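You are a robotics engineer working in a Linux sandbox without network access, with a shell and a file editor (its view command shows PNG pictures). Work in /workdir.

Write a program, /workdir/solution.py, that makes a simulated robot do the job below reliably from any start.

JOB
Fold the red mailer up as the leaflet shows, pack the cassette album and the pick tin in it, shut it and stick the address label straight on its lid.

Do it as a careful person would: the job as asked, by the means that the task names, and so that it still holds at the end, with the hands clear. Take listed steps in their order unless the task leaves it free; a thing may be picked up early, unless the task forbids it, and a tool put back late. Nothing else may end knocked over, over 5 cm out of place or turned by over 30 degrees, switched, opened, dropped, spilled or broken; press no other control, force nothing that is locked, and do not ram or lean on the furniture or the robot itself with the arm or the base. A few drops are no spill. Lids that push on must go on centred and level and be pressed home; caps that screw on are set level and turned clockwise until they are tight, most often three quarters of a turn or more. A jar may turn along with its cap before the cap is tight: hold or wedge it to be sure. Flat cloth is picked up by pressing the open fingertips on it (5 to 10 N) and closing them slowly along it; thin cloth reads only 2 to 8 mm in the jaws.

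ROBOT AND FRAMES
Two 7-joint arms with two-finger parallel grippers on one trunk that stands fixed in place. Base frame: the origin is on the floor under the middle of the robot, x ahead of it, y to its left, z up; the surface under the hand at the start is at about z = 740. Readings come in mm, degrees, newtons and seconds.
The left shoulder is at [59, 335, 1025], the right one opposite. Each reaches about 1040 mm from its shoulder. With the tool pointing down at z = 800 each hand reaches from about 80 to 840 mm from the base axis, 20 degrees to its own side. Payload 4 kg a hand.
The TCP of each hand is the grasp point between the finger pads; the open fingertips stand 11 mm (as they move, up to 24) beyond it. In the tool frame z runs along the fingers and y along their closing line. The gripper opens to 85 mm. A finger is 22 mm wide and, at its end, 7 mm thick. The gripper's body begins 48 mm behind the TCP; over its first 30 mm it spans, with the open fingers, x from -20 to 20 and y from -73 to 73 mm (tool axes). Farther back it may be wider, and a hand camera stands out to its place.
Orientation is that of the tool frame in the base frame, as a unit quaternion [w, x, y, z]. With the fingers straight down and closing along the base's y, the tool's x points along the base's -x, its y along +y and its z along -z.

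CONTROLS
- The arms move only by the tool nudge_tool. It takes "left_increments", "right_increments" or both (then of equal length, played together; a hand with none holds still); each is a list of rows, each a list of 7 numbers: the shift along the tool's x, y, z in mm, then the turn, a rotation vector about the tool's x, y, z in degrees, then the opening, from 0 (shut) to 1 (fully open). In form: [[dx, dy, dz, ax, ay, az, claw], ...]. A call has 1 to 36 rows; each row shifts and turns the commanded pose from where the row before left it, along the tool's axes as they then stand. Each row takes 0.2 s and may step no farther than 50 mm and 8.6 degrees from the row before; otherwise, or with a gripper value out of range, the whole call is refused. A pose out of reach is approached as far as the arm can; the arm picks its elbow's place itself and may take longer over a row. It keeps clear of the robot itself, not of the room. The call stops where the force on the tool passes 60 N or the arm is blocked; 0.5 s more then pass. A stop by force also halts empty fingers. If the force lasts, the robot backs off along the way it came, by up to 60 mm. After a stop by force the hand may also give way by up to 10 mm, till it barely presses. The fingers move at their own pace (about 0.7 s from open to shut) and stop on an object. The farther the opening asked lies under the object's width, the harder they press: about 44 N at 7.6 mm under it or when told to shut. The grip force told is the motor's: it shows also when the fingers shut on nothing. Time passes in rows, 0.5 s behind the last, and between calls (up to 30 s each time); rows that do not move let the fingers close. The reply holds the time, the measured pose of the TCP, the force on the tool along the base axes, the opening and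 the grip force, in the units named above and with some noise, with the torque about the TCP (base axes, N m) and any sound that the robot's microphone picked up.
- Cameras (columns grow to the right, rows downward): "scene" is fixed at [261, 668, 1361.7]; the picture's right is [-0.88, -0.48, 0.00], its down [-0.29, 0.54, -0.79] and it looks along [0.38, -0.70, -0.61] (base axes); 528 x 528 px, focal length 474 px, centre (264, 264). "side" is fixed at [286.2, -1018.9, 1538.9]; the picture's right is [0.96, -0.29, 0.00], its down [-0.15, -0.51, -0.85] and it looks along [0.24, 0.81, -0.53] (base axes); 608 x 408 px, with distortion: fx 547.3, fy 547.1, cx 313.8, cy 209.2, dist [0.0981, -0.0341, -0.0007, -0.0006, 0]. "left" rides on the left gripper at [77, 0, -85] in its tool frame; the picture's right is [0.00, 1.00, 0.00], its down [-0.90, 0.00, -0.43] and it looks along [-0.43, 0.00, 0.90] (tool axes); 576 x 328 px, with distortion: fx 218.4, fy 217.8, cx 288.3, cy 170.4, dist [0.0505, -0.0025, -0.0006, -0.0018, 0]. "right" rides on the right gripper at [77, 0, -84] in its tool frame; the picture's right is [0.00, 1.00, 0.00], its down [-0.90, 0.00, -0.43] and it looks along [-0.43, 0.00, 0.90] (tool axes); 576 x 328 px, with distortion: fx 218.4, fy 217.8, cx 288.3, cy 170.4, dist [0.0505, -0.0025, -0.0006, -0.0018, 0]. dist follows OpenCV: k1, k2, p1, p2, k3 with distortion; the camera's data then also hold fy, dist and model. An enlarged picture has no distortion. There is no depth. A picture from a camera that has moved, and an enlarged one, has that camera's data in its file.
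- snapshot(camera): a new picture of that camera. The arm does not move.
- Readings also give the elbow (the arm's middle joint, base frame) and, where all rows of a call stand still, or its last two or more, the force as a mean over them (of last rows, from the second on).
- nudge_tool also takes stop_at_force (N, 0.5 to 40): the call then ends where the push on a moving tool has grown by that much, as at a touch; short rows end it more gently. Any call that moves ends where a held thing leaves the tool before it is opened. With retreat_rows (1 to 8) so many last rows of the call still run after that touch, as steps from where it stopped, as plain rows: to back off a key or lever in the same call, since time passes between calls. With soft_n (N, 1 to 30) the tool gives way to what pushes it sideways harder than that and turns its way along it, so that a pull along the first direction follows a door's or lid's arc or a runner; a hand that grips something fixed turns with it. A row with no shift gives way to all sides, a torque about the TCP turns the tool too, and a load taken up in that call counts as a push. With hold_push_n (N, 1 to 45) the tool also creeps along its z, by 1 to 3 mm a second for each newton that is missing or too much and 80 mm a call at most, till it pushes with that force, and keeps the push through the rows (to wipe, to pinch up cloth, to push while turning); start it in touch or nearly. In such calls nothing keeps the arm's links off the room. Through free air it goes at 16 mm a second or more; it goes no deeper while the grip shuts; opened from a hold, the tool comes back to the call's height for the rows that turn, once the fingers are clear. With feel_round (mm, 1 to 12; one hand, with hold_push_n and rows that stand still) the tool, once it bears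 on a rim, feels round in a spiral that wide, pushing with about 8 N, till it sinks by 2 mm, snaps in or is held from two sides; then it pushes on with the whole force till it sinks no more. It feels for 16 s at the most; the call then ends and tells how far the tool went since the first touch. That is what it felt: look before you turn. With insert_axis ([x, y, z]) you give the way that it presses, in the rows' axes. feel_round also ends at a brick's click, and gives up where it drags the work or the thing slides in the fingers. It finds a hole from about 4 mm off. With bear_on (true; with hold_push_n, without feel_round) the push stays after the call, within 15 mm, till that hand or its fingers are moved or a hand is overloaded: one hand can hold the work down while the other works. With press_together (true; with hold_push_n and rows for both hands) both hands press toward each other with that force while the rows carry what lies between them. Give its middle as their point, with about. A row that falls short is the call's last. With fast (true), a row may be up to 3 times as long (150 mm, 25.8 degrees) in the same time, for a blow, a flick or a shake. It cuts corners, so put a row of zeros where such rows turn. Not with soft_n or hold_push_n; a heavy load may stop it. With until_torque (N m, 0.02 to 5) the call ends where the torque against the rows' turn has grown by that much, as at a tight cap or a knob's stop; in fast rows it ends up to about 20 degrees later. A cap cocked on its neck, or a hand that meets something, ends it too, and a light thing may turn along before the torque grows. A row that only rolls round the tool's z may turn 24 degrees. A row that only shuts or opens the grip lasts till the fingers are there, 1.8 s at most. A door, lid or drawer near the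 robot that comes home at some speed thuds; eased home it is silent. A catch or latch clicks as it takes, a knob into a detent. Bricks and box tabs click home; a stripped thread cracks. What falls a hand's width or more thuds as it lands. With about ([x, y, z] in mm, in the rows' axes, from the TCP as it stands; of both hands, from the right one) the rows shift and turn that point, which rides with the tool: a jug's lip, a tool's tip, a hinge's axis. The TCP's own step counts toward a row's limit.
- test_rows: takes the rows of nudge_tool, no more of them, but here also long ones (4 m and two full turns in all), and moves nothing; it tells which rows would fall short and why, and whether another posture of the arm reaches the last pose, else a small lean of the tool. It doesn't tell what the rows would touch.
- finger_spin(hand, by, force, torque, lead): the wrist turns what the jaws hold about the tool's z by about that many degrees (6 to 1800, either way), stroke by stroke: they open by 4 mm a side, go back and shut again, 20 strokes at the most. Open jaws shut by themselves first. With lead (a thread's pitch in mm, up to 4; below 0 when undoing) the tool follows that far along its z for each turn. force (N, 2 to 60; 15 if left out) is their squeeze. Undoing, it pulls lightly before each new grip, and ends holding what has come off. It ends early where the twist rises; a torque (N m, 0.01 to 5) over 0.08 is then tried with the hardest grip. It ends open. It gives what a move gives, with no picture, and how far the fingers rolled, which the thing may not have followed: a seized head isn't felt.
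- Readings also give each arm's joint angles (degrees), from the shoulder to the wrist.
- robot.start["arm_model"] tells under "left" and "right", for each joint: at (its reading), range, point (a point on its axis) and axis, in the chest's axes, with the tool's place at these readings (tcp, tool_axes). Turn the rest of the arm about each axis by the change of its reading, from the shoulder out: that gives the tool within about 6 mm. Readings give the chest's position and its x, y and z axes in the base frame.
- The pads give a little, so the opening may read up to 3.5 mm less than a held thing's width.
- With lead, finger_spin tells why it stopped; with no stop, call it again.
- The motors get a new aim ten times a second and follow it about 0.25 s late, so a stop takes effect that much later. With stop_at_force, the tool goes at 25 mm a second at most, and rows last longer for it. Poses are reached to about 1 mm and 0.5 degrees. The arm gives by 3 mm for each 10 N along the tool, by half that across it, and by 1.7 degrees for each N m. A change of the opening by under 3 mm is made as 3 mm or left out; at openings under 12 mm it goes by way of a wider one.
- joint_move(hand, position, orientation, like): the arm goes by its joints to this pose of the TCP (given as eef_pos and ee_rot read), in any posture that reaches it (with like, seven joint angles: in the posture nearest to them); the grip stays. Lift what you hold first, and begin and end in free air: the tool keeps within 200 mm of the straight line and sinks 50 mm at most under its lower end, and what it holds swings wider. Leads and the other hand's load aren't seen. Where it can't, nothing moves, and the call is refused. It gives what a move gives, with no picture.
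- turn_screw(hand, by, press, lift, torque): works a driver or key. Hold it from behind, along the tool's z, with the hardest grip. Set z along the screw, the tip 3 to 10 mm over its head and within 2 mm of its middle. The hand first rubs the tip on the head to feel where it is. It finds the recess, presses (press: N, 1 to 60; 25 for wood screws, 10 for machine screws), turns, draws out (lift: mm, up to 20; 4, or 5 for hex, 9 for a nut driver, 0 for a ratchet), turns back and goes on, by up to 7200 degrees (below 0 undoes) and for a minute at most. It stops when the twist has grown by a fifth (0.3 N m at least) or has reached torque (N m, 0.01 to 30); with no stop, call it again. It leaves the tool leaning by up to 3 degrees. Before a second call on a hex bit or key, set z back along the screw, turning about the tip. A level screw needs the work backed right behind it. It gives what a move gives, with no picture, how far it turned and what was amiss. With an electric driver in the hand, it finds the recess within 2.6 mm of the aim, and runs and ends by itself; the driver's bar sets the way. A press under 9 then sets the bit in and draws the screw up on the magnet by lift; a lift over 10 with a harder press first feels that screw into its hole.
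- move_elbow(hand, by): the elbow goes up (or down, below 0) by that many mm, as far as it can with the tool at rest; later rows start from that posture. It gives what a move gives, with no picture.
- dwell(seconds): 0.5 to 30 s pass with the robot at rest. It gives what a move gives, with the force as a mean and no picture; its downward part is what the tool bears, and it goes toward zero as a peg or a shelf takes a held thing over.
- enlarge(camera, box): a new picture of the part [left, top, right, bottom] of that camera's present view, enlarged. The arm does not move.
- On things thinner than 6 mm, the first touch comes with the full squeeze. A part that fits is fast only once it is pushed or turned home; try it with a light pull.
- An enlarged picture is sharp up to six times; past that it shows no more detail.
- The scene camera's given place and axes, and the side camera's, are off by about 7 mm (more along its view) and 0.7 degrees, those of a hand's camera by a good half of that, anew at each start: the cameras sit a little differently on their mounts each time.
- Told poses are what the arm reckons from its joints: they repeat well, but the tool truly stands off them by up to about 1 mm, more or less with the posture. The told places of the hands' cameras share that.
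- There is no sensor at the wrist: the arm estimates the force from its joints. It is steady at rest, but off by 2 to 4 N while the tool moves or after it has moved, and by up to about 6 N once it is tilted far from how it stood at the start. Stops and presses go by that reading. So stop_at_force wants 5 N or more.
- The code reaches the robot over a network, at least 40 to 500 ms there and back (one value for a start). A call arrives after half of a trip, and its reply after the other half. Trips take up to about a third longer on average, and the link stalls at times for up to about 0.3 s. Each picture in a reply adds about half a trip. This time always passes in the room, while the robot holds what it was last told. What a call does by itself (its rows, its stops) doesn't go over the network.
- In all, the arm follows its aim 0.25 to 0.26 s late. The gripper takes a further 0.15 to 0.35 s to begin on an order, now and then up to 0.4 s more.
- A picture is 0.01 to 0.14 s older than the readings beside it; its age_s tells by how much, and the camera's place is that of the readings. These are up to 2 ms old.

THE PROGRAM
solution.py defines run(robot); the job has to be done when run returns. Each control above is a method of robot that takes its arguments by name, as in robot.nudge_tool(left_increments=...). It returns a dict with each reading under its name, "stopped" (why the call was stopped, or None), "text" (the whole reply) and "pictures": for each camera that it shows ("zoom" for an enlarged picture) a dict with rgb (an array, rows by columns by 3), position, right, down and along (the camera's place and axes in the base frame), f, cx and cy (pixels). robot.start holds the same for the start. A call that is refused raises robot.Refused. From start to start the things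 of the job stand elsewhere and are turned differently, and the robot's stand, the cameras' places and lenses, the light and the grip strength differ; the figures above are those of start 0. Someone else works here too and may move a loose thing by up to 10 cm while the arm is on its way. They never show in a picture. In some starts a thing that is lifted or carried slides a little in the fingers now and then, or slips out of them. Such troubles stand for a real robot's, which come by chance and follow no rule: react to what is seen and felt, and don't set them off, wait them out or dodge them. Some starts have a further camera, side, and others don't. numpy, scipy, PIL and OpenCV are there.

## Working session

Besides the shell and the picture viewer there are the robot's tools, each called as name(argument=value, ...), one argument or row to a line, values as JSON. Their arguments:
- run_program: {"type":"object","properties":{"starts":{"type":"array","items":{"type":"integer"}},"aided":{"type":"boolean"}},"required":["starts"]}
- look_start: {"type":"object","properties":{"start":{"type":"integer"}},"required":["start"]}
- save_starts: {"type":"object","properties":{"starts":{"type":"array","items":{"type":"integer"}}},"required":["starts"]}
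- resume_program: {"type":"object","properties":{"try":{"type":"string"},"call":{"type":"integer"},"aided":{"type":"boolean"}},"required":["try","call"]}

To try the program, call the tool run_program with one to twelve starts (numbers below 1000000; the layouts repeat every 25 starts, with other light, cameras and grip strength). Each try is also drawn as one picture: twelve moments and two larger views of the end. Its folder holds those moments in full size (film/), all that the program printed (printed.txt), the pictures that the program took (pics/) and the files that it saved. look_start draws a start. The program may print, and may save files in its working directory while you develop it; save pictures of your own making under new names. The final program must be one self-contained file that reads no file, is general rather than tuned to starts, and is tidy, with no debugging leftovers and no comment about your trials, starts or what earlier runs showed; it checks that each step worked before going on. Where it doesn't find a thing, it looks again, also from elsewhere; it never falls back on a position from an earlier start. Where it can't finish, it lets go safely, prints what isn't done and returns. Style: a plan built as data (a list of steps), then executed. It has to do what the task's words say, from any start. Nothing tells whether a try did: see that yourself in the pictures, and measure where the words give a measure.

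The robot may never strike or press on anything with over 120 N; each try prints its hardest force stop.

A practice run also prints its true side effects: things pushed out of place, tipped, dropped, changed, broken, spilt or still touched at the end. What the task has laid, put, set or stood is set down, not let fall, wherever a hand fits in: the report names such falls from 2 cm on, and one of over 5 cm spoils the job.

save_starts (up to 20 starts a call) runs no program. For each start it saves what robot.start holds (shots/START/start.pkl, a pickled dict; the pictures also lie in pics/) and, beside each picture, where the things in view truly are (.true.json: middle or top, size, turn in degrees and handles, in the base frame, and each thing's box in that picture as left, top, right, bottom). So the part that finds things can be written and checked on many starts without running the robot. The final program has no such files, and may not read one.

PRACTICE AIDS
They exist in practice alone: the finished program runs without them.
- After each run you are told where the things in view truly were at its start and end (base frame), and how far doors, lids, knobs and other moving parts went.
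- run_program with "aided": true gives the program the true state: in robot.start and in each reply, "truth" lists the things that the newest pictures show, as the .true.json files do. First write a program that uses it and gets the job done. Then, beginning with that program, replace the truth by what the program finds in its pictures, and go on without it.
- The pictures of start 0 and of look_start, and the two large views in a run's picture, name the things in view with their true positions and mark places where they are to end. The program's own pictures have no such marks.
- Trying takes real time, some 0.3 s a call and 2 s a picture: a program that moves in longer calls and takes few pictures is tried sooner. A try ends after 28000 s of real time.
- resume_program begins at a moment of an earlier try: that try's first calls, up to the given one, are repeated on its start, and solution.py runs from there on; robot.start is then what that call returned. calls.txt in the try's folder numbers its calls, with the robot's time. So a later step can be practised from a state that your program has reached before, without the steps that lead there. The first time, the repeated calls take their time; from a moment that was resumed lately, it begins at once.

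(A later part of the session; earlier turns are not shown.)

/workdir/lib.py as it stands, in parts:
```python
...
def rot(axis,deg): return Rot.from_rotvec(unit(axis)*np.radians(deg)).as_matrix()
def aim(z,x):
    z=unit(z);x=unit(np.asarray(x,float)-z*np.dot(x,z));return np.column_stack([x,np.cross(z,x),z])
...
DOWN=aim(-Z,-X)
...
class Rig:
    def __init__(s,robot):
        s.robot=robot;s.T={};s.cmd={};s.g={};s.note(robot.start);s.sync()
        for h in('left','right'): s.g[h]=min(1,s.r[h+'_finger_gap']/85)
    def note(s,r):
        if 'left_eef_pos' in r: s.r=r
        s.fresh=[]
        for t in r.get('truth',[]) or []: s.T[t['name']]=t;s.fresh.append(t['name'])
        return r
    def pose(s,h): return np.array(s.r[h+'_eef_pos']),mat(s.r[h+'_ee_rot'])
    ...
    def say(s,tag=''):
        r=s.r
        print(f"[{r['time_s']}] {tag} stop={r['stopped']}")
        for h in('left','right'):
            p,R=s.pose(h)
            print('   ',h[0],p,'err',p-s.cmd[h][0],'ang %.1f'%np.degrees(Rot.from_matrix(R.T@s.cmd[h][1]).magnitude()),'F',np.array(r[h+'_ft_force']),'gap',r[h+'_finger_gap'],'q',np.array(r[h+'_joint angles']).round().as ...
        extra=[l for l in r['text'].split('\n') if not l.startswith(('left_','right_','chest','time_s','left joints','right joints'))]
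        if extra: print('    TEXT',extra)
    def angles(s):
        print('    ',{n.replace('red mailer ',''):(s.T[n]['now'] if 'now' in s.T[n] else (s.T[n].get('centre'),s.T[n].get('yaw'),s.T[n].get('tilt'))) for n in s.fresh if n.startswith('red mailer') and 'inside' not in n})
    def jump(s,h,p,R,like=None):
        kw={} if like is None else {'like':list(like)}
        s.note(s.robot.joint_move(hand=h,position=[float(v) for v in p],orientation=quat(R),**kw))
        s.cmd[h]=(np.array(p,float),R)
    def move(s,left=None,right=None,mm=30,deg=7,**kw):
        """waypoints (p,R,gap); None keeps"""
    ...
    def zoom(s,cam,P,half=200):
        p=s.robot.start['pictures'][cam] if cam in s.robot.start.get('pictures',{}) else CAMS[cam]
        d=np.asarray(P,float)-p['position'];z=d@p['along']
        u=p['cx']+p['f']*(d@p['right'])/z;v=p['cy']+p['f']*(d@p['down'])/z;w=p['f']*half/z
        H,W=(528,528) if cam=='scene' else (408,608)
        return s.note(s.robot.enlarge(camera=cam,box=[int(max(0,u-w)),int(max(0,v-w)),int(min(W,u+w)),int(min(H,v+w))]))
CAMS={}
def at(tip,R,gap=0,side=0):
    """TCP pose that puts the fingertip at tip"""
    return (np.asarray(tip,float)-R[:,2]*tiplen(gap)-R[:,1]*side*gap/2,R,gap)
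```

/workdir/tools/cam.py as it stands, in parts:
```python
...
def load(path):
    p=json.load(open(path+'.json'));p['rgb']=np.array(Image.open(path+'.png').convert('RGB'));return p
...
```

View /workdir/view/grip.png

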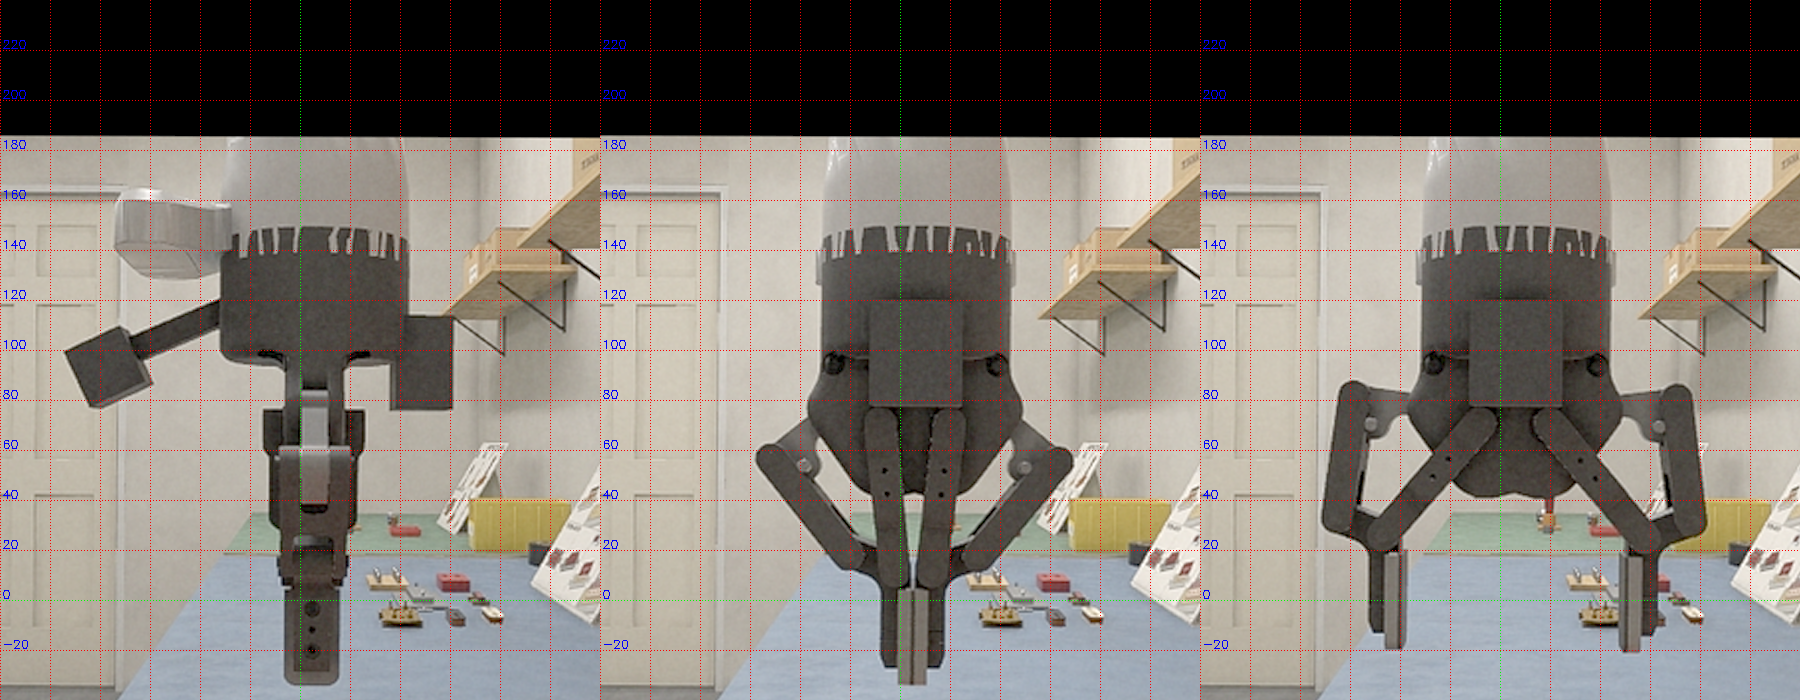

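```bash
cd /workdir; cat >> lib.py <<'E'
import pickle
def cams(start):
    d=pickle.load(open(f'/workdir/shots/{start}/start.pkl','rb'));CAMS.update(d['pictures'])
def lean(az,tilt,roll=0):
    """tool pointing toward azimuth az, tilted from straight down; roll 0: camera on top"""
    d=rot(Z,az)@X
    z=-Z*np.cos(np.radians(tilt))+d*np.sin(np.radians(tilt))
    x=Z*np.sin(np.radians(tilt))+d*np.cos(np.radians(tilt))
    return aim(z,x)@rot(Z,roll)
def frame(g):
    m=g.T['red mailer'];c=np.array([*m['centre'][:2],740.]);yaw=m['yaw']+90
    return c,rot(Z,yaw)
E
cat > solution.py <<'E'
import sys;sys.path.insert(0,'/workdir')
from lib import *
def run(robot):
    g=Rig(robot);cams(22)
    c,M=frame(g)
    RL=M@rot(X,-25)@DOWN
    g.move(left=[at(c+M@[30,40,60],RL),at(c+M@[30,40,10],RL)])
    g.move(left=[at(c+M@[30,40,-1],RL)],mm=3);g.say('press')
    g.move(left=[()]*3);g.say('still')
    p,R=g.cmd['left']
    g.move(left=[(p+[-120,0,0],M.T@R)],mm=10);g.say('dragged');g.angles()
    c,M=frame(g)
    RR=M@lean(20,50)
    g.jump('right',*at(c+M@[-140,-40,100],RR)[:2]);g.say('jump')
    g.move(right=[at(c+M@[-130,-40,-25],RR),at(c+M@[-90,-40,-25],RR)]);g.say('under');g.angles()
    def arc(a,r=35):
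        a=np.radians(a);n=np.array([np.sin(a),0,np.cos(a)])
        return at(c+M@(np.array([-54,-40,1.5])+r*np.array([-np.cos(a),0,np.sin(a)])-n*10),RR)
    prev=0
    for top in(20,45,70,90,110,130):
        g.move(right=[arc(a) for a in np.arange(0,top+1,10)]+[arc(top)],mm=15);g.say(f'arc {top}');g.angles()
        if top in(45,110): g.zoom('scene',c+[-40,0,40],130)
        g.move(right=[arc(a) for a in np.arange(top,-1,-10)],mm=15);g.angles()
        g.note(robot.dwell(seconds=2));g.angles()
    g.note(robot.dwell(seconds=20));g.angles()
E
```

```text
(no output)
```

run_program(
  starts=[22],
  aided=true,
)

```text
start 22: the program crashed; ended at 10 s after 5 calls; force stops 0; side effects: order box is still touched; picture: runs/008_start22/film.png
truly, at the start (base frame, mm): red mailer middle [633.0, 1.0, 741.0], turned -85.0 degrees; cassette album middle [741.0, 218.0, 774.0], turned -69.0 degrees; red mailer inside top [637.0, 2.0, 743.0], turned -85.0 degrees; pick tin middle [746.0, 333.0, 750.0], turned -102.0 degrees; address label middle [728.0, -198.0, 816.0], turned -106.0 degrees; red mailer left inner wall middle [619.0, 172.0, 741.0], turned to 0.0 degrees (shut 90.0, open 0.0); red mailer left front ear middle [546.0, 103.0, 741.0], turned to -0.0 degrees (shut 90.0, open 0.0); red mailer left wall top middle [621.0, 144.0, 741.0], turned to 0.0 degrees (shut 90.0, open 0.0); red mailer left outer wall middle [624.0, 115.0, 741.0], turned to -0.0 degrees (shut 90.0, open 0.0); red mailer left back ear middle [702.0, 116.0, 741.0], turned to 0.0 degrees (shut 90.0, open 0.0); red mailer right front ear middle [565.0, -113.0, 741.0], turned to -0.0 degrees (shut 90.0, open 0.0); red mailer front wall middle [555.0, -5.0, 741.0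], turned to 0.0 degrees (shut 90.0, open 0.0); red mailer right wall top middle [646.0, -141.0, 741.0], turned to 0.0 degrees (shut 90.0, open 0.0); red mailer right outer wall middle [643.0, -112.0, 741.0], turned to -0.0 degrees (shut 90.0, open 0.0); red mailer right inner wall middle [648.0, -169.0, 741.0], turned to 0.0 degrees (shut 90.0, open 0.0); red mailer left lid wing middle [783.0, 110.0, 741.0], turned to 0.0 degrees (shut 90.0, open 0.0)
truly, at the end (base frame, mm): red mailer middle [537.0, -4.0, 741.0], turned -81.0 degrees; cassette album middle [741.0, 218.0, 774.0], turned -69.0 degrees; red mailer inside top [541.0, -3.0, 743.0], turned -81.0 degrees; pick tin middle [746.0, 333.0, 750.0], turned -102.0 degrees; address label middle [728.0, -198.0, 816.0], turned -106.0 degrees; red mailer left outer wall middle [520.0, 109.0, 742.0], turned to 0.0 degrees (shut 90.0, open 0.0); red mailer left back ear middle [598.0, 115.0, 742.0], turned to 0.0 degrees (shut 90.0, open 0.0); red mailer back wall middle [616.0, 8.0, 742.0], turned to 0.0 degrees (shut 90.0, open 0.0); red mailer left wall top middle [516.0, 138.0, 742.0], turned to -0.0 degrees (shut 90.0, open 0.0); red mailer left front ear middle [444.0, 92.0, 742.0], turned to 0.0 degrees (shut 90.0, open 0.0); red mailer front wall middle [459.0, -16.0, 742.0], turned to 0.0 degrees (shut 90.0, open 0.0); red mailer left inner wall middle [511.0, 166.0, 742.0], turned to -0.0 degrees (shut 90.0, open 0.0); red mailer left lid wing middle [680.0, 115.0, 742.0], turned to 0.0 degrees (shut 90.0, open 0.0); red mailer lid middle [693.0, 20.0, 742.0], turned to 0.0 degrees (shut 90.0, open 0.0); red mailer right outer wall middle [554.0, -116.0, 742.0], turned to 0.1 degrees (shut 90.0, open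 0.0); red mailer right back ear middle [631.0, -99.0, 742.0], turned to 0.0 degrees (shut 90.0, open 0.0)
truly, parts that move: red mailer left inner wall turns from 90 (shut) to 0 (open) degrees: 0 at the start, 0 to 0 on the way, -0 at the end; red mailer left front ear turns from 90 (shut) to 0 (open) degrees: -0 at the start, -0 to -0 on the way, 0 at the end; red mailer left wall top turns from 90 (shut) to 0 (open) degrees: 0 at the start, 0 to 0 on the way, -0 at the end; red mailer left outer wall turns from 90 (shut) to 0 (open) degrees: -0 at the start, -0 to -0 on the way, 0 at the end; red mailer left back ear turns from 90 (shut) to 0 (open) degrees: 0 at the start, 0 to 0 on the way, 0 at the end; red mailer right front ear turns from 90 (shut) to 0 (open) degrees: -0 at the start, -0 to -0 on the way, -0 at the end; red mailer front wall turns from 90 (shut) to 0 (open) degrees: 0 at the start, 0 to 0 on the way, 0 at the end; red mailer right wall top turns from 90 (shut) to 0 (open) degrees: 0 at the start, 0 to 0 on the way, 0 at the end
[4.9] press stop=None
    l [659.1  53.8 765.4] err [0.6 0.1 4.4] ang 0.4 F [-1.8  2.3  9.8] gap 0.0 q [ -8  69 -50  69  30  46 143]
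    r [ 433.4 -154.1 1083.7] err [-0.2  0.   0. ] ang 0.0 F [-0.1  0.4 -0.4] gap 85.3 q [ -5  18 -42  82  12  84 143]
[6.3] still stop=None
    l [659.1  53.8 765.4] err [0.6 0.1 4.4] ang 0.5 F [-1.4  2.1  9.8] gap 0.0 q [ -8  69 -50  69  30  46 143]
    r [ 433.4 -154.  1083.7] err [-0.2  0.1  0. ] ang 0.1 F [-0.2  0.4 -0.4] gap 85.3 q [ -5  18 -42  82  12  84 143]
[9.6] dragged stop=None
    l [542.4  53.7 765.6] err [3.9 0.  4.6] ang 0.7 F [2.1 0.5 6. ] gap 0.0 q [-11  61 -49  94  34  32 137]
    r [ 433.5 -154.1 1083.6] err [-0.1  0.  -0.1] ang 0.0 F [ 0.2 -0.3 -1.6] gap 85.3 q [ -5  18 -42  82  12  84 143]
     {'red mailer': ([537.0, -4.0, 741.0], -81.0, 0), 'left outer wall': 0.0, 'left back ear': 0.0, 'back wall': 0.0, 'left wall top': -0.0, 'left front ear': 0.0, 'front wall': 0.0, 'left inner wall': -0.0, 'left lid wing': 0.0, 'lid': 0.0, 'right outer wall': 0.1, 'right back ear': 0.0}
Traceback (most recent call last):
  File "solution.py", line 14, in run
    g.jump('right',*at(c+M@[-140,-40,100],RR)[:2]);g.say('jump')
    ~~~~~~^^^^^^^^^^^^^^^^^^^^^^^^^^^^^^^^^^^^^^^^
  File "/workdir/lib.py", line 40, in jump
    s.note(s.robot.joint_move(hand=h,position=[float(v) for v in p],orientation=quat(R),**kw))
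           ~~~~~~~~~~~~~~~~~~^^^^^^^^^^^^^^^^^^^^^^^^^^^^^^^^^^^^^^^^^^^^^^^^^^^^^^^^^^^^^^^^
Refused: it found no way there; nothing moved
```

```bash
cd /workdir; cat > solution.py <<'E'
import sys;sys.path.insert(0,'/workdir')
from lib import *
def test(g,h,p,R):
    p0,R0=g.cmd[h]
    row=[*map(float,R0.T@(np.array(p)-p0)),*map(float,np.degrees(Rot.from_matrix(R0.T@R).as_rotvec())),0]
    t=time.time()
    r=g.robot.test_rows(**{h+'_increments':[row]})
    print(h,np.array(p),'%.1fs'%(time.time()-t),r['text'][:600])
def run(robot):
    g=Rig(robot);cams(22)
    for az in(0,20,50,80):
        for roll in(0,90,180):
            print(az,roll);RR=lean(az,50,roll);test(g,'right',*at([400,-60,840],RR)[:2])
    g.jump('left',[600,350,1000],lean(-140,45,180));g.say()
    robot.snapshot(camera='left')
    g.jump('right',*at([400,-60,840],lean(20,50))[:2]);g.say()
    robot.snapshot(camera='left')
E
```

```text
(no output)
```

run_program(
  starts=[22],
)

```text
start 22: the program crashed; ended at 4 s after 13 calls; force stops 0; side effects: none; picture: runs/009_start22/film.png
truly, at the start (base frame, mm): red mailer middle [633.0, 1.0, 741.0], turned -85.0 degrees; cassette album middle [741.0, 218.0, 774.0], turned -69.0 degrees; red mailer inside top [637.0, 2.0, 743.0], turned -85.0 degrees; pick tin middle [746.0, 333.0, 750.0], turned -102.0 degrees; address label middle [728.0, -198.0, 816.0], turned -106.0 degrees; red mailer left inner wall middle [619.0, 172.0, 741.0], turned to 0.0 degrees (shut 90.0, open 0.0); red mailer left front ear middle [546.0, 103.0, 741.0], turned to -0.0 degrees (shut 90.0, open 0.0); red mailer left wall top middle [621.0, 144.0, 741.0], turned to 0.0 degrees (shut 90.0, open 0.0); red mailer left outer wall middle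 [624.0, 115.0, 741.0], turned to -0.0 degrees (shut 90.0, open 0.0); red mailer left back ear middle [702.0, 116.0, 741.0], turned to 0.0 degrees (shut 90.0, open 0.0); red mailer right front ear middle [565.0, -113.0, 741.0], turned to -0.0 degrees (shut 90.0, open 0.0); red mailer front wall middle [555.0, -5.0, 741.0], turned to 0.0 degrees (shut 90.0, open 0.0); red mailer right wall top middle [646.0, -141.0, 741.0], turned to 0.0 degrees (shut 90.0, open 0.0); red mailer right outer wall middle [643.0, -112.0, 741.0], turned to -0.0 degrees (shut 90.0, open 0.0); red mailer right inner wall middle [648.0, -169.0, 741.0], turned to 0.0 degrees (shut 90.0, open 0.0); red mailer left lid wing middle [783.0, 110.0, 741.0], turned to 0.0 degrees (shut 90.0, open 0.0)
truly, at the end (base frame, mm): red mailer middle [633.0, 1.0, 741.0], turned -85.0 degrees; cassette album middle [741.0, 218.0, 774.0], turned -69.0 degrees; red mailer inside top [637.0, 2.0, 743.0], turned -85.0 degrees; pick tin middle [746.0, 333.0, 750.0], turned -102.0 degrees; address label middle [728.0, -198.0, 816.0], turned -106.0 degrees; red mailer left inner wall middle [619.0, 172.0, 741.0], turned to 0.0 degrees (shut 90.0, open 0.0); red mailer left front ear middle [546.0, 103.0, 741.0], turned to -0.0 degrees (shut 90.0, open 0.0); red mailer left wall top middle [621.0, 144.0, 741.0], turned to 0.0 degrees (shut 90.0, open 0.0); red mailer left outer wall middle [624.0, 115.0, 741.0], turned to -0.0 degrees (shut 90.0, open 0.0); red mailer left back ear middle [702.0, 116.0, 741.0], turned to 0.0 degrees (shut 90.0, open 0.0); red mailer right front ear middle [565.0, -113.0, 741.0], turned to -0.0 degrees (shut 90.0, open 0.0); red mailer front wall middle [555.0, -5.0, 741.0],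 turned to 0.0 degrees (shut 90.0, open 0.0); red mailer right wall top middle [646.0, -141.0, 741.0], turned to 0.0 degrees (shut 90.0, open 0.0); red mailer right outer wall middle [643.0, -112.0, 741.0], turned to -0.0 degrees (shut 90.0, open 0.0); red mailer right inner wall middle [648.0, -169.0, 741.0], turned to 0.0 degrees (shut 90.0, open 0.0); red mailer left lid wing middle [783.0, 110.0, 741.0], turned to 0.0 degrees (shut 90.0, open 0.0)
truly, parts that move: red mailer left inner wall turns from 90 (shut) to 0 (open) degrees: 0 at the start, 0 to 0 on the way, 0 at the end; red mailer left front ear turns from 90 (shut) to 0 (open) degrees: -0 at the start, -0 to -0 on the way, -0 at the end; red mailer left wall top turns from 90 (shut) to 0 (open) degrees: 0 at the start, 0 to 0 on the way, 0 at the end; red mailer left outer wall turns from 90 (shut) to 0 (open) degrees: -0 at the start, -0 to -0 on the way, -0 at the end; red mailer left back ear turns from 90 (shut) to 0 (open) degrees: 0 at the start, 0 to 0 on the way, 0 at the end; red mailer right front ear turns from 90 (shut) to 0 (open) degrees: -0 at the start, -0 to -0 on the way, -0 at the end; red mailer front wall turns from 90 (shut) to 0 (open) degrees: 0 at the start, 0 to 0 on the way, 0 at the end; red mailer right wall top turns from 90 (shut) to 0 (open) degrees: 0 at the start, 0 to 0 on the way, 0 at the end
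 axes)
20 90
right [382.6 -66.3 855.6] 0.4s right hand would fall short: row 1 (row 1: joint 4 at its end (1 is at the shoulder); short by 23.0 mm and 10.0 degrees; no clear posture reaches the last pose from here; it does with the tool turned by [-3.0, -12.0, -8.0] degrees about the base axes)
20 180
right [382.6 -66.3 855.6] 0.3s right hand would fall short: row 1 (row 1: joint 4 at its end (1 is at the shoulder); short by 30.0 mm and 6.0 degrees; no clear posture reaches the last pose from here; it does with the tool turned by [-9.0, -3.0, -11.0] degrees about the base axes)
50 0
right [388.1 -74.2 855.6] 0.4s right hand would fall short: row 1 (row 1: joint 4 at its end (1 is at the shoulder); short by 29.0 mm and 15.0 degrees; no clear posture reaches the last pose from here; it does with the tool turned by [6.0, 7.0, 11.0] degrees about the base axes)
50 90
right [388.1 -74.2 855.6] 0.4s right hand would fall short: row 1 (row 1: joint 4 at its end (1 is at the shoulder); short by 58.0 mm and 34.0 degrees; no clear posture reaches the last pose from here; it does with the tool turned by [-11.0, 10.0, 0.0] degrees about the base axes)
50 180
right [388.1 -74.2 855.6] 0.3s right hand would fall short: row 1 (row 1: joint 4, 7 at its end (1 is at the shoulder); short by 45.0 mm and 13.0 degrees; no clear posture reaches the last pose from here; it does with the tool turned by [-11.0, 10.0, 0.0] degrees about the base axes)
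80 0
right [396.8 -78.3 855.6] 0.2s every row is in reach
80 90
right [396.8 -78.3 855.6] 0.4s every row is in reach
80 180
right [396.8 -78.3 855.6] 0.2s every row is in reach
Traceback (most recent call last):
  File "solution.py", line 14, in run
    g.jump('left',[600,350,1000],lean(-140,45,180));g.say()
    ~~~~~~^^^^^^^^^^^^^^^^^^^^^^^^^^^^^^^^^^^^^^^^^
  File "/workdir/lib.py", line 40, in jump
    s.note(s.robot.joint_move(hand=h,position=[float(v) for v in p],orientation=quat(R),**kw))
           ~~~~~~~~~~~~~~~~~~^^^^^^^^^^^^^^^^^^^^^^^^^^^^^^^^^^^^^^^^^^^^^^^^^^^^^^^^^^^^^^^^
Refused: it found no way there; nothing moved
```

```bash
cd /workdir; cut -c1-330 runs/009_start22/printed.txt | head -12; cat > solution.py <<'E'
import sys;sys.path.insert(0,'/workdir')
from lib import *
def run(robot):
    g=Rig(robot);cams(22)
    c,M=frame(g)
    RL=M@DOWN
    g.move(left=[at(c+M@[30,0,60],RL),at(c+M@[30,0,10],RL)])
    g.move(left=[at(c+M@[30,0,-1],RL)],mm=3);g.say('press')
    g.move(left=[()]*3);g.say('still')
    p,R=g.cmd['left']
    g.move(left=[(p+[-110,0,0],M.T@R)],mm=10);g.say('dragged');g.angles()
    c,M=frame(g)
    RL=M@rot(X,-35)@DOWN
    g.move(left=[at(c+M@[30,0,30],DOWN),at(c+M@[25,50,30],RL),at(c+M@[25,50,10],RL)])
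    g.move(left=[at(c+M@[25,50,0],RL)],mm=3);g.say('press');g.angles()
    RR=M@lean(70,50)
    g.jump('right',*at(c+M@[-140,-60,100],RR)[:2]);g.say('jump')
    g.move(right=[at(c+M@[-130,-60,-25],RR),at(c+M@[-90,-60,-25],RR)]);g.say('under');g.angles()
    def arc(a,r=38):
        a=np.radians(a);n=np.array([np.sin(a),0,np.cos(a)])
        return at(c+M@(np.array([-54,-100,1.5])+r*np.array([-np.cos(a),0,np.sin(a)])-n*10),RR)
    prev=0
    for top in(20,45,70,90,110,130):
        g.move(right=[arc(a) for a in np.arange(0,top+1,10)]+[arc(top)],mm=15);g.say(f'arc {top}');g.angles()
        if top in(45,110): g.zoom('scene',c+[-40,0,40],130)
        g.move(right=[arc(a) for a in np.arange(top,-1,-10)],mm=15);g.angles()
        g.note(robot.dwell(seconds=2));g.angles()
    g.note(robot.dwell(seconds=20));g.angles()
E
```

```text
0 0
right [381.4 -60.  855.6] 0.4s right hand would fall short: row 1 (row 1: joint 4 at its end (1 is at the shoulder); short by 73.0 mm and 52.0 degrees; another posture of the arm reaches the last pose)
0 90
right [381.4 -60.  855.6] 0.2s every row is in reach
0 180
right [381.4 -60.  855.6] 0.2s every row is in reach
20 0
right [382.6 -66.3 855.6] 0.4s right hand would fall short: row 1 (row 1: joint 4 at its end (1 is at the shoulder); short by 65.0 mm and 42.0 degrees; no clear posture reaches the last pose from here; it does with the tool turned by [-3.0, -12.0, -8.0] degrees about the base axes)
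20 90
right [382.6 -66.3 855.6] 0.4s right hand would fall short: row 1 (row 1: joint 4 at its end (1 is at the shoulder); short by 23.0 mm and 10.0 degrees; no clear posture reaches the last pose from here; it does with the tool turned by [-3.0, -12.0, -8.0] degrees about the base axes)
20 180
right [382.6 -66.3 855.6] 0.3s right hand would fall short: row 1 (row 1: joint 4 at its end (1 is at the shoulder); short by 30.0 mm and 6.0 degrees; no clear posture reaches the last pose from here; it does with the tool turned by [-9.0, -3.0, -11.0] degrees about the base axes)
```

run_program(
  starts=[22],
  aided=true,
)

```text
start 22: the program ran to its end; ended at 93 s after 29 calls; force stops 0; side effects: order box is still touched; picture: runs/010_start22/film.png
truly, at the start (base frame, mm): red mailer middle [633.0, 1.0, 741.0], turned -85.0 degrees; cassette album middle [741.0, 218.0, 774.0], turned -69.0 degrees; red mailer inside top [637.0, 2.0, 743.0], turned -85.0 degrees; pick tin middle [746.0, 333.0, 750.0], turned -102.0 degrees; address label middle [728.0, -198.0, 816.0], turned -106.0 degrees; red mailer left inner wall middle [619.0, 172.0, 741.0], turned to 0.0 degrees (shut 90.0, open 0.0); red mailer left front ear middle [546.0, 103.0, 741.0], turned to -0.0 degrees (shut 90.0, open 0.0); red mailer left wall top middle [621.0, 144.0, 741.0], turned to 0.0 degrees (shut 90.0, open 0.0); red mailer left outer wall middle [624.0, 115.0, 741.0], turned to -0.0 degrees (shut 90.0, open 0.0); red mailer left back ear middle [702.0, 116.0, 741.0], turned to 0.0 degrees (shut 90.0, open 0.0); red mailer right front ear middle [565.0, -113.0, 741.0], turned to -0.0 degrees (shut 90.0, open 0.0); red mailer front wall middle [555.0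, -5.0, 741.0], turned to 0.0 degrees (shut 90.0, open 0.0); red mailer right wall top middle [646.0, -141.0, 741.0], turned to 0.0 degrees (shut 90.0, open 0.0); red mailer right outer wall middle [643.0, -112.0, 741.0], turned to -0.0 degrees (shut 90.0, open 0.0); red mailer right inner wall middle [648.0, -169.0, 741.0], turned to 0.0 degrees (shut 90.0, open 0.0); red mailer left lid wing middle [783.0, 110.0, 741.0], turned to 0.0 degrees (shut 90.0, open 0.0)
truly, at the end (base frame, mm): red mailer middle [569.0, 4.0, 741.0], turned -81.0 degrees; cassette album middle [741.0, 218.0, 774.0], turned -69.0 degrees; red mailer inside top [573.0, 4.0, 743.0], turned -81.0 degrees; pick tin middle [746.0, 333.0, 750.0], turned -102.0 degrees; address label middle [728.0, -198.0, 816.0], turned -106.0 degrees; red mailer right front ear middle [508.0, -116.0, 742.0], turned to 0.7 degrees (shut 90.0, open 0.0); red mailer left outer wall middle [551.0, 116.0, 742.0], turned to 0.0 degrees (shut 90.0, open 0.0); red mailer left back ear middle [629.0, 123.0, 742.0], turned to 0.0 degrees (shut 90.0, open 0.0); red mailer back wall middle [647.0, 16.0, 741.0], turned to -0.0 degrees (shut 90.0, open 0.0); red mailer left wall top middle [546.0, 145.0, 742.0], turned to -0.0 degrees (shut 90.0, open 0.0); red mailer left front ear middle [474.0, 99.0, 742.0], turned to 0.0 degrees (shut 90.0, open 0.0); red mailer front wall middle [490.0, -9.0, 742.0], turned to 0.7 degrees (shut 90.0, open 0.0); red mailer left inner wall middle [542.0, 173.0, 742.0], turned to -0.0 degrees (shut 90.0, open 0.0); red mailer right outer wall middle [586.0, -109.0, 742.0], turned to 0.1 degrees (shut 90.0, open 0.0); red mailer right wall top middle [591.0, -137.0, 742.0], turned to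 -0.0 degrees (shut 90.0, open 0.0); red mailer right inner wall middle [595.0, -165.0, 742.0], turned to -0.0 degrees (shut 90.0, open 0.0)
truly, parts that move: red mailer left inner wall turns from 90 (shut) to 0 (open) degrees: 0 at the start, 0 to 0 on the way, -0 at the end; red mailer left front ear turns from 90 (shut) to 0 (open) degrees: -0 at the start, -0 to -0 on the way, 0 at the end; red mailer left wall top turns from 90 (shut) to 0 (open) degrees: 0 at the start, 0 to 0 on the way, -0 at the end; red mailer left outer wall turns from 90 (shut) to 0 (open) degrees: -0 at the start, -0 to -0 on the way, 0 at the end; red mailer left back ear turns from 90 (shut) to 0 (open) degrees: 0 at the start, 0 to 0 on the way, 0 at the end; red mailer right front ear turns from 90 (shut) to 0 (open) degrees: -0 at the start, -0 to 0.8 on the way, 0.7 at the end; red mailer front wall turns from 90 (shut) to 0 (open) degrees: 0 at the start, 0 to 0.7 on the way, 0.7 at the end; red mailer right wall top turns from 90 (shut) to 0 (open) degrees: 0 at the start, 0 to 0 on the way, -0 at the end
19.   796.3] err [-0.5  0.2  0.1] ang 0.1 F [-1.7 -0.7  1.3] gap 0.0 q [-39  68 -57 119  34   2  51]
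     {'red mailer': ([569.0, 4.0, 741.0], -81.0, 0), 'right front ear': 0.8, 'left outer wall': 0.0, 'left back ear': 0.0, 'back wall': -0.0, 'left wall top': -0.0, 'right outer wall': 0.1, 'right wall top': -0.0, 'left front ear': 0.0, 'right inner wall': -0.0, 'left inner wall': -0.0, 'front wall': 0.7}
     {'red mailer': ([569.0, 4.0, 741.0], -81.0, 0), 'right front ear': 0.8, 'left outer wall': 0.0, 'left back ear': 0.0, 'back wall': -0.0, 'left wall top': -0.0, 'left front ear': 0.0, 'left inner wall': -0.0, 'front wall': 0.7, 'right outer wall': 0.1, 'right wall top': -0.0, 'right inner wall': -0.0}
     {'red mailer': ([569.0, 4.0, 741.0], -81.0, 0), 'right front ear': 0.8, 'left outer wall': 0.0, 'left back ear': 0.0, 'back wall': -0.0, 'left wall top': -0.0, 'left front ear': 0.0, 'left inner wall': -0.0, 'front wall': 0.7, 'right outer wall': 0.1, 'right wall top': -0.0, 'right inner wall': -0.0}
[65.6] arc 130 stop=None
    l [580.7  66.7 764.2] err [2.1 0.6 4.4] ang 0.6 F [1.9 2.9 8.2] gap 0.0 q [-21  70 -58  91  36  32 142]
    r [ 519.  -118.3  792.1] err [-0.6  0.3 -0.5] ang 0.1 F [-1.3 -1.7  1.8] gap 0.0 q [-39  69 -57 116  35   4  51]
     {'red mailer': ([569.0, 4.0, 741.0], -81.0, 0), 'right front ear': 0.7, 'left outer wall': 0.0, 'left back ear': 0.0, 'right outer wall': 0.1, 'back wall': -0.0, 'left wall top': -0.0, 'right wall top': -0.0, 'right inner wall': -0.0, 'left front ear': 0.0, 'left inner wall': -0.0, 'front wall': 0.7}
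     {'red mailer': ([569.0, 4.0, 741.0], -81.0, 0), 'right front ear': 0.7, 'left outer wall': 0.0, 'left back ear': 0.0, 'back wall': -0.0, 'left wall top': -0.0, 'left front ear': 0.0, 'front wall': 0.7, 'left inner wall': -0.0, 'right outer wall': 0.1, 'right wall top': -0.0, 'right inner wall': -0.0}
     {'red mailer': ([569.0, 4.0, 741.0], -81.0, 0), 'right front ear': 0.7, 'left outer wall': 0.0, 'left back ear': 0.0, 'back wall': -0.0, 'left wall top': -0.0, 'left front ear': 0.0, 'front wall': 0.7, 'left inner wall': -0.0, 'right outer wall': 0.1, 'right wall top': -0.0, 'right inner wall': -0.0}
     {'red mailer': ([569.0, 4.0, 741.0], -81.0, 0), 'right front ear': 0.7, 'left outer wall': 0.0, 'left back ear': 0.0, 'back wall': -0.0, 'left wall top': -0.0, 'left front ear': 0.0, 'front wall': 0.7, 'left inner wall': -0.0, 'right outer wall': 0.1, 'right wall top': -0.0, 'right inner wall': -0.0}
```

```bash
cd /workdir; cut -c1-230 runs/010_start22/printed.txt | head -44
```

```text
[5.1] press stop=None
    l [663.6   3.5 766.6] err [ 0.7 -0.1  3.4] ang 0.3 F [-1.4  1.6  7.7] gap 0.0 q [ 18  73 -39  41  39  75 132]
    r [ 433.4 -154.  1083.7] err [-0.2  0.1  0. ] ang 0.1 F [1.  1.1 0.3] gap 85.3 q [ -5  18 -42  82  12  84 143]
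[6.5] still stop=None
    l [663.6   3.5 766.6] err [ 0.7 -0.1  3.4] ang 0.3 F [-1.3  1.8  7.5] gap 0.0 q [ 18  73 -39  41  39  75 132]
    r [ 433.4 -154.  1083.7] err [-0.2  0.1  0. ] ang 0.1 F [1.  1.1 0.2] gap 85.3 q [ -5  18 -42  82  12  84 143]
[9.5] dragged stop=None
    l [554.7   3.  766.7] err [ 1.8 -0.6  3.5] ang 0.5 F [ 0.7 -0.1  4.9] gap 0.0 q [ 14  62 -41  72  41  60 120]
    r [ 433.5 -154.1 1083.6] err [-0.1  0.  -0.1] ang 0.0 F [ 0.8  1.1 -0.1] gap 85.3 q [ -5  18 -42  82  12  84 143]
     {'red mailer': ([557.0, 1.0, 741.0], -87.0, 0), 'front wall': 0.0, 'back wall': 0.0, 'left outer wall': 0.0, 'right outer wall': 0.0, 'left front ear': 0.0, 'left back ear': 0.0, 'right front ear': 0.0, 'right back ear': 0.0,
[13.8] press stop=None
    l [578.9  65.9 764.1] err [ 0.3 -0.2  4.3] ang 0.2 F [-2.9  2.8  8.8] gap 0.0 q [-21  70 -58  91  36  32 142]
    r [ 433.4 -154.  1083.7] err [-0.2  0.1  0. ] ang 0.0 F [ 0.6 -0.3 -0.4] gap 85.3 q [ -5  18 -42  82  12  84 143]
     {'red mailer': ([557.0, 1.0, 741.0], -87.0, 0), 'left outer wall': 0.0, 'left back ear': 0.0, 'left wall top': 0.0, 'back wall': 0.0, 'left inner wall': 0.0, 'left front ear': 0.0, 'front wall': 0.0, 'left lid wing': 0.0, 'li
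[19.6] jump stop=None
    l [579.   65.8 764.1] err [ 0.4 -0.3  4.3] ang 0.2 F [-2.8  2.8  8.9] gap 0.0 q [-21  71 -58  91  36  32 142]
    r [415.  -83.9 855.2] err [ 0.1  0.1 -0.4] ang 0.2 F [ 0.8 -1.2  1.9] gap 85.3 q [-35  54 -57 136  22 -11  50]
[21.8] under stop=None
    l [581.8  67.5 764.2] err [3.2 1.4 4.4] ang 0.6 F [1.  4.5 8.1] gap 0.0 q [-21  70 -58  90  36  32 142]
    r [455.4 -82.9 730.2] err [-9.4 -1.5 -0.4] ang 0.5 F [-16.   -6.1   6.3] gap 0.0 q [-28  72 -43 126  30 -18  57]
     {'red mailer': ([567.0, 5.0, 741.0], -83.0, 0), 'right front ear': 0.1, 'left outer wall': 0.0, 'left back ear': 0.0, 'front wall': 0.0, 'back wall': 0.0, 'left wall top': 0.0, 'left front ear': 0.0, 'left inner wall': 0.0, '
[23.8] arc 20 stop=None
    l [580.9  66.9 764.2] err [2.3 0.8 4.4] ang 0.6 F [2.2 2.9 8.2] gap 0.0 q [-21  70 -58  91  36  32 142]
    r [ 463.8 -121.3  760.9] err [-0.   0.2  0.2] ang 0.1 F [ 0.5 -0.8  1.7] gap 0.0 q [-37  70 -49 126  34  -9  56]
     {'red mailer': ([569.0, 4.0, 741.0], -81.0, 0), 'right front ear': 0.8, 'left outer wall': 0.0, 'left back ear': 0.0, 'back wall': -0.0, 'left wall top': 0.0, 'left front ear': 0.0, 'left inner wall': 0.0, 'front wall': 0.7, 
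     {'red mailer': ([569.0, 4.0, 741.0], -81.0, 0), 'right front ear': 0.8, 'left outer wall': 0.0, 'left back ear': 0.0, 'back wall': -0.0, 'left wall top': 0.0, 'left front ear': 0.0, 'front wall': 0.7, 'left inner wall': 0.0, 
     {'red mailer': ([569.0, 4.0, 741.0], -81.0, 0), 'right front ear': 0.8, 'left outer wall': 0.0, 'left back ear': 0.0, 'back wall': -0.0, 'left wall top': 0.0, 'left front ear': 0.0, 'left inner wall': -0.0, 'front wall': 0.7,
[30.1] arc 45 stop=None
    l [580.9  66.9 764.2] err [2.3 0.8 4.4] ang 0.6 F [2.  3.2 8.2] gap 0.0 q [-21  70 -58  91  36  32 142]
    r [ 468.8 -121.1  777.1] err [-0.2  0.1  0.2] ang 0.1 F [-0.2 -2.1  1. ] gap 0.0 q [-38  68 -51 126  33  -6  54]
     {'red mailer': ([569.0, 4.0, 741.0], -81.0, 0), 'right front ear': 0.8, 'left outer wall': 0.0, 'left back ear': 0.0, 'back wall': -0.0, 'left wall top': 0.0, 'left front ear': 0.0, 'left inner wall': -0.0, 'front wall': 0.7,
     {'red mailer': ([569.0, 4.0, 741.0], -81.0, 0), 'right front ear': 0.8, 'left outer wall': 0.0, 'left back ear': 0.0, 'back wall': -0.0, 'left wall top': -0.0, 'left front ear': 0.0, 'left inner wall': -0.0, 'front wall': 0.7
     {'red mailer': ([569.0, 4.0, 741.0], -81.0, 0), 'right front ear': 0.8, 'left outer wall': 0.0, 'left back ear': 0.0, 'back wall': -0.0, 'left wall top': -0.0, 'left front ear': 0.0, 'front wall': 0.7, 'left inner wall': -0.0
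[38.0] arc 70 stop=None
    l [580.8  66.8 764.2] err [2.2 0.7 4.4] ang 0.6 F [1.8 3.2 8.2] gap 0.0 q [-21  70 -58  91  36  32 142]
    r [ 480.4 -120.8  789.3] err [-0.1 -0.2 -0.1] ang 0.1 F [-1.6 -1.3  0.9] gap 0.0 q [-39  67 -54 124  33  -3  53]
     {'red mailer': ([569.0, 4.0, 741.0], -81.0, 0), 'right front ear': 0.8, 'left outer wall': 0.0, 'left back ear': 0.0, 'back wall': -0.0, 'left wall top': -0.0, 'left front ear': 0.0, 'left inner wall': -0.0, 'right outer wall
     {'red mailer': ([569.0, 4.0, 741.0], -81.0, 0), 'right front ear': 0.8, 'left outer wall': 0.0, 'left back ear': 0.0, 'back wall': -0.0, 'left wall top': -0.0, 'left front ear': 0.0, 'front wall': 0.7, 'left inner wall': -0.0
     {'red mailer': ([569.0, 4.0, 741.0], -81.0, 0), 'right front ear': 0.8, 'left outer wall': 0.0, 'left back ear': 0.0, 'back wall': -0.0, 'left wall top': -0.0, 'left front ear': 0.0, 'front wall': 0.7, 'left inner wall': -0.0
[46.2] arc 90 stop=None
    l [580.8  66.8 764.2] err [2.2 0.7 4.4] ang 0.6 F [2.  3.1 8.1] gap 0.0 q [-21  70 -58  91  36  32 142]
    r [ 493.  -119.9  795. ] err [ 0.1  0.1 -0.1] ang 0.1 F [-2.  -1.   1.9] gap 0.0 q [-39  67 -56 121  33   0  52]
     {'red mailer': ([569.0, 4.0, 741.0], -81.0, 0), 'right front ear': 0.8, 'left outer wall': 0.0, 'left back ear': 0.0, 'back wall': -0.0, 'left wall top': -0.0, 'right outer wall': 0.1, 'left front ear': 0.0, 'right wall top':
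     {'red mailer': ([569.0, 4.0, 741.0], -81.0, 0), 'right front ear': 0.8, 'left outer wall': 0.0, 'left back ear': 0.0, 'back wall': -0.0, 'left wall top': -0.0, 'left front ear': 0.0, 'front wall': 0.7, 'left inner wall': -0.0
```

View /workdir/runs/010_start22/film.png

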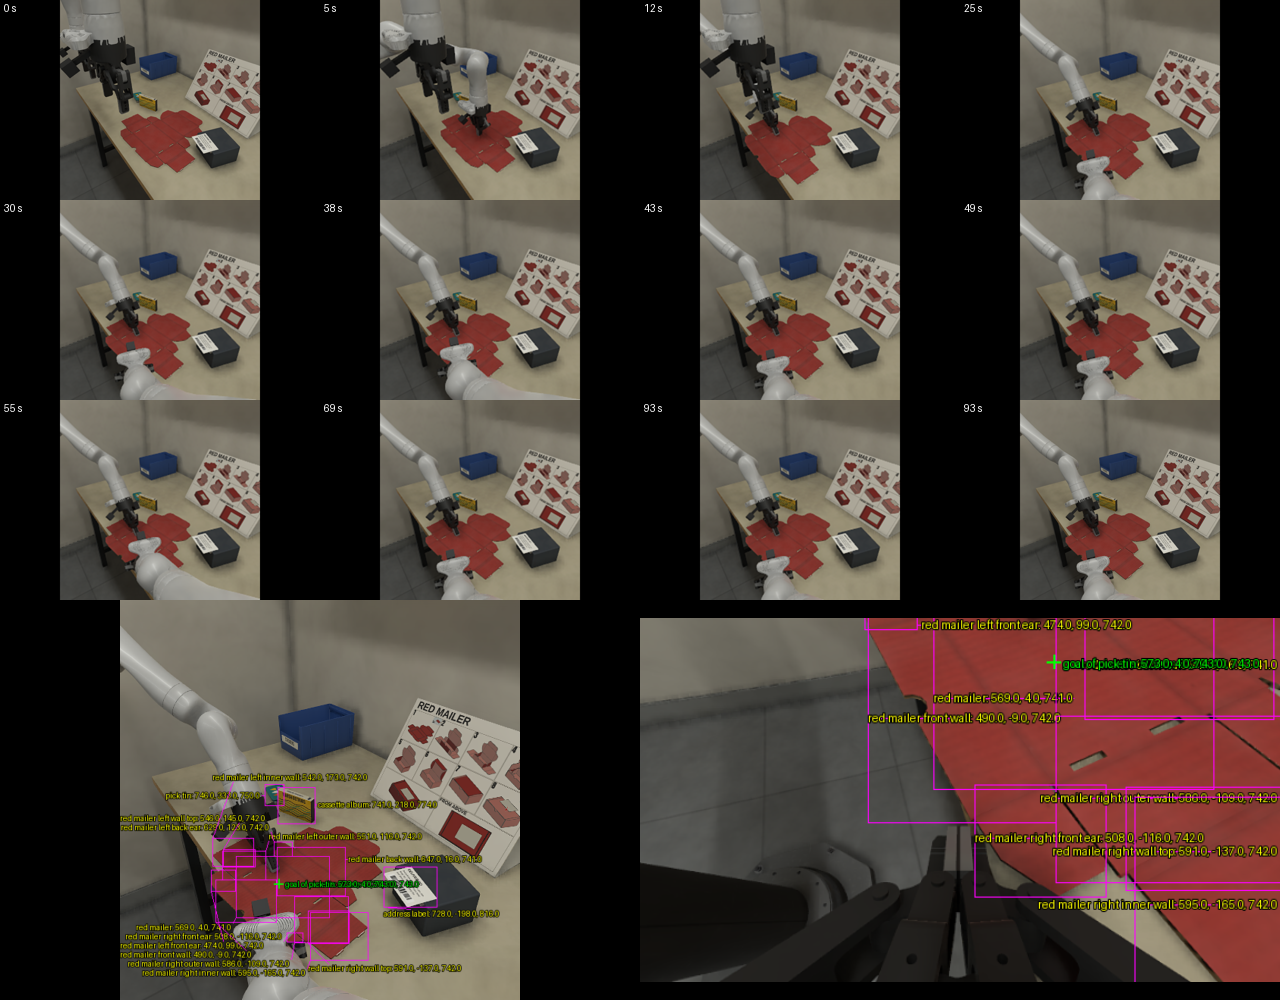

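```bash
cd /workdir; python3 - <<'E'
s=open('/workdir/lib.py').read()
a=s.index("    def angles(s):");b=s.index("    def jump(")
s=s[:a]+'''    def angles(s,tag=''):
        sh=lambda n:''.join(w[0] for w in n.replace('red mailer ','').split()).upper()
        m=s.T['red mailer']
        print('    ',tag,m['centre'],m['yaw']+90,m['tilt'],' '.join(f"{k}={v}" for k,v in sorted((sh(n),s.T[n]['now']) for n in s.fresh if 'now' in s.T[n])))
'''+s[b:]
s=s.replace("""        for h in('left','right'):
            p,R=s.pose(h)
""","""        for h in('left','right'):
            p,R=s.pose(h)
            if h in s.said and np.abs(s.said[h]-p).max()<.35 and 'still' not in tag: continue
            s.said[h]=p
""").replace("s.T={};","s.T={};s.said={};")
open('/workdir/lib.py','w').write(s)
E
cat > solution.py <<'E'
import sys;sys.path.insert(0,'/workdir')
from lib import *
def run(robot):
    g=Rig(robot);cams(22)
    c,M=frame(g)
    RL=M@DOWN
    g.move(left=[at(c+M@[30,0,60],RL,80),at(c+M@[30,0,10],RL,80)])
    g.move(left=[at(c+M@[30,0,-4],RL,80)],mm=3);g.say('press')
    p,R=g.cmd['left']
    g.move(left=[(p+[-60,0,0],M.T@R)],mm=10);g.say('dragged');g.angles()
    g.move(left=[(p+[-90,0,0],M.T@R)],mm=3);g.say('dragged');g.angles()
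    g.move(left=[(p+[-140,0,0],M.T@R)],mm=25);g.say('dragged');g.angles()
    c,M=frame(g)
    RL=M@rot(X,-35)@DOWN
    g.move(left=[at(c+M@[30,0,30],DOWN,80),at(c+M@[35,50,30],RL),at(c+M@[35,50,10],RL)])
    g.move(left=[at(c+M@[35,50,0],RL)],mm=3);g.say('press');g.angles()
    RR=M@lean(70,55)
    g.jump('right',*at(c+M@[-150,-60,100],RR)[:2]);g.say('jump')
    g.move(right=[at(c+M@[-150,-60,-50],RR),at(c+M@[-90,-60,-50],RR)]);g.say('under');g.angles()
    def arc(a,r=38):
        a=np.radians(a);n=np.array([np.sin(a),0,np.cos(a)])
        return at(c+M@(np.array([-54,-60,1.5])+r*np.array([-np.cos(a),0,np.sin(a)])-n*10),RR)
    prev=0
    for top in(-30,0,20,45,70,90,110,130):
        g.move(right=[arc(a) for a in np.arange(-40,top+1,10)]+[arc(top)],mm=15);g.say(f'arc {top}');g.angles()
        if top in(45,110): g.zoom('scene',c+[-40,0,40],130)
        g.move(right=[arc(a) for a in np.arange(top,-41,-10)],mm=15);g.angles('off')
    g.note(robot.dwell(seconds=20));g.angles()
E
```

```text
(no output)
```

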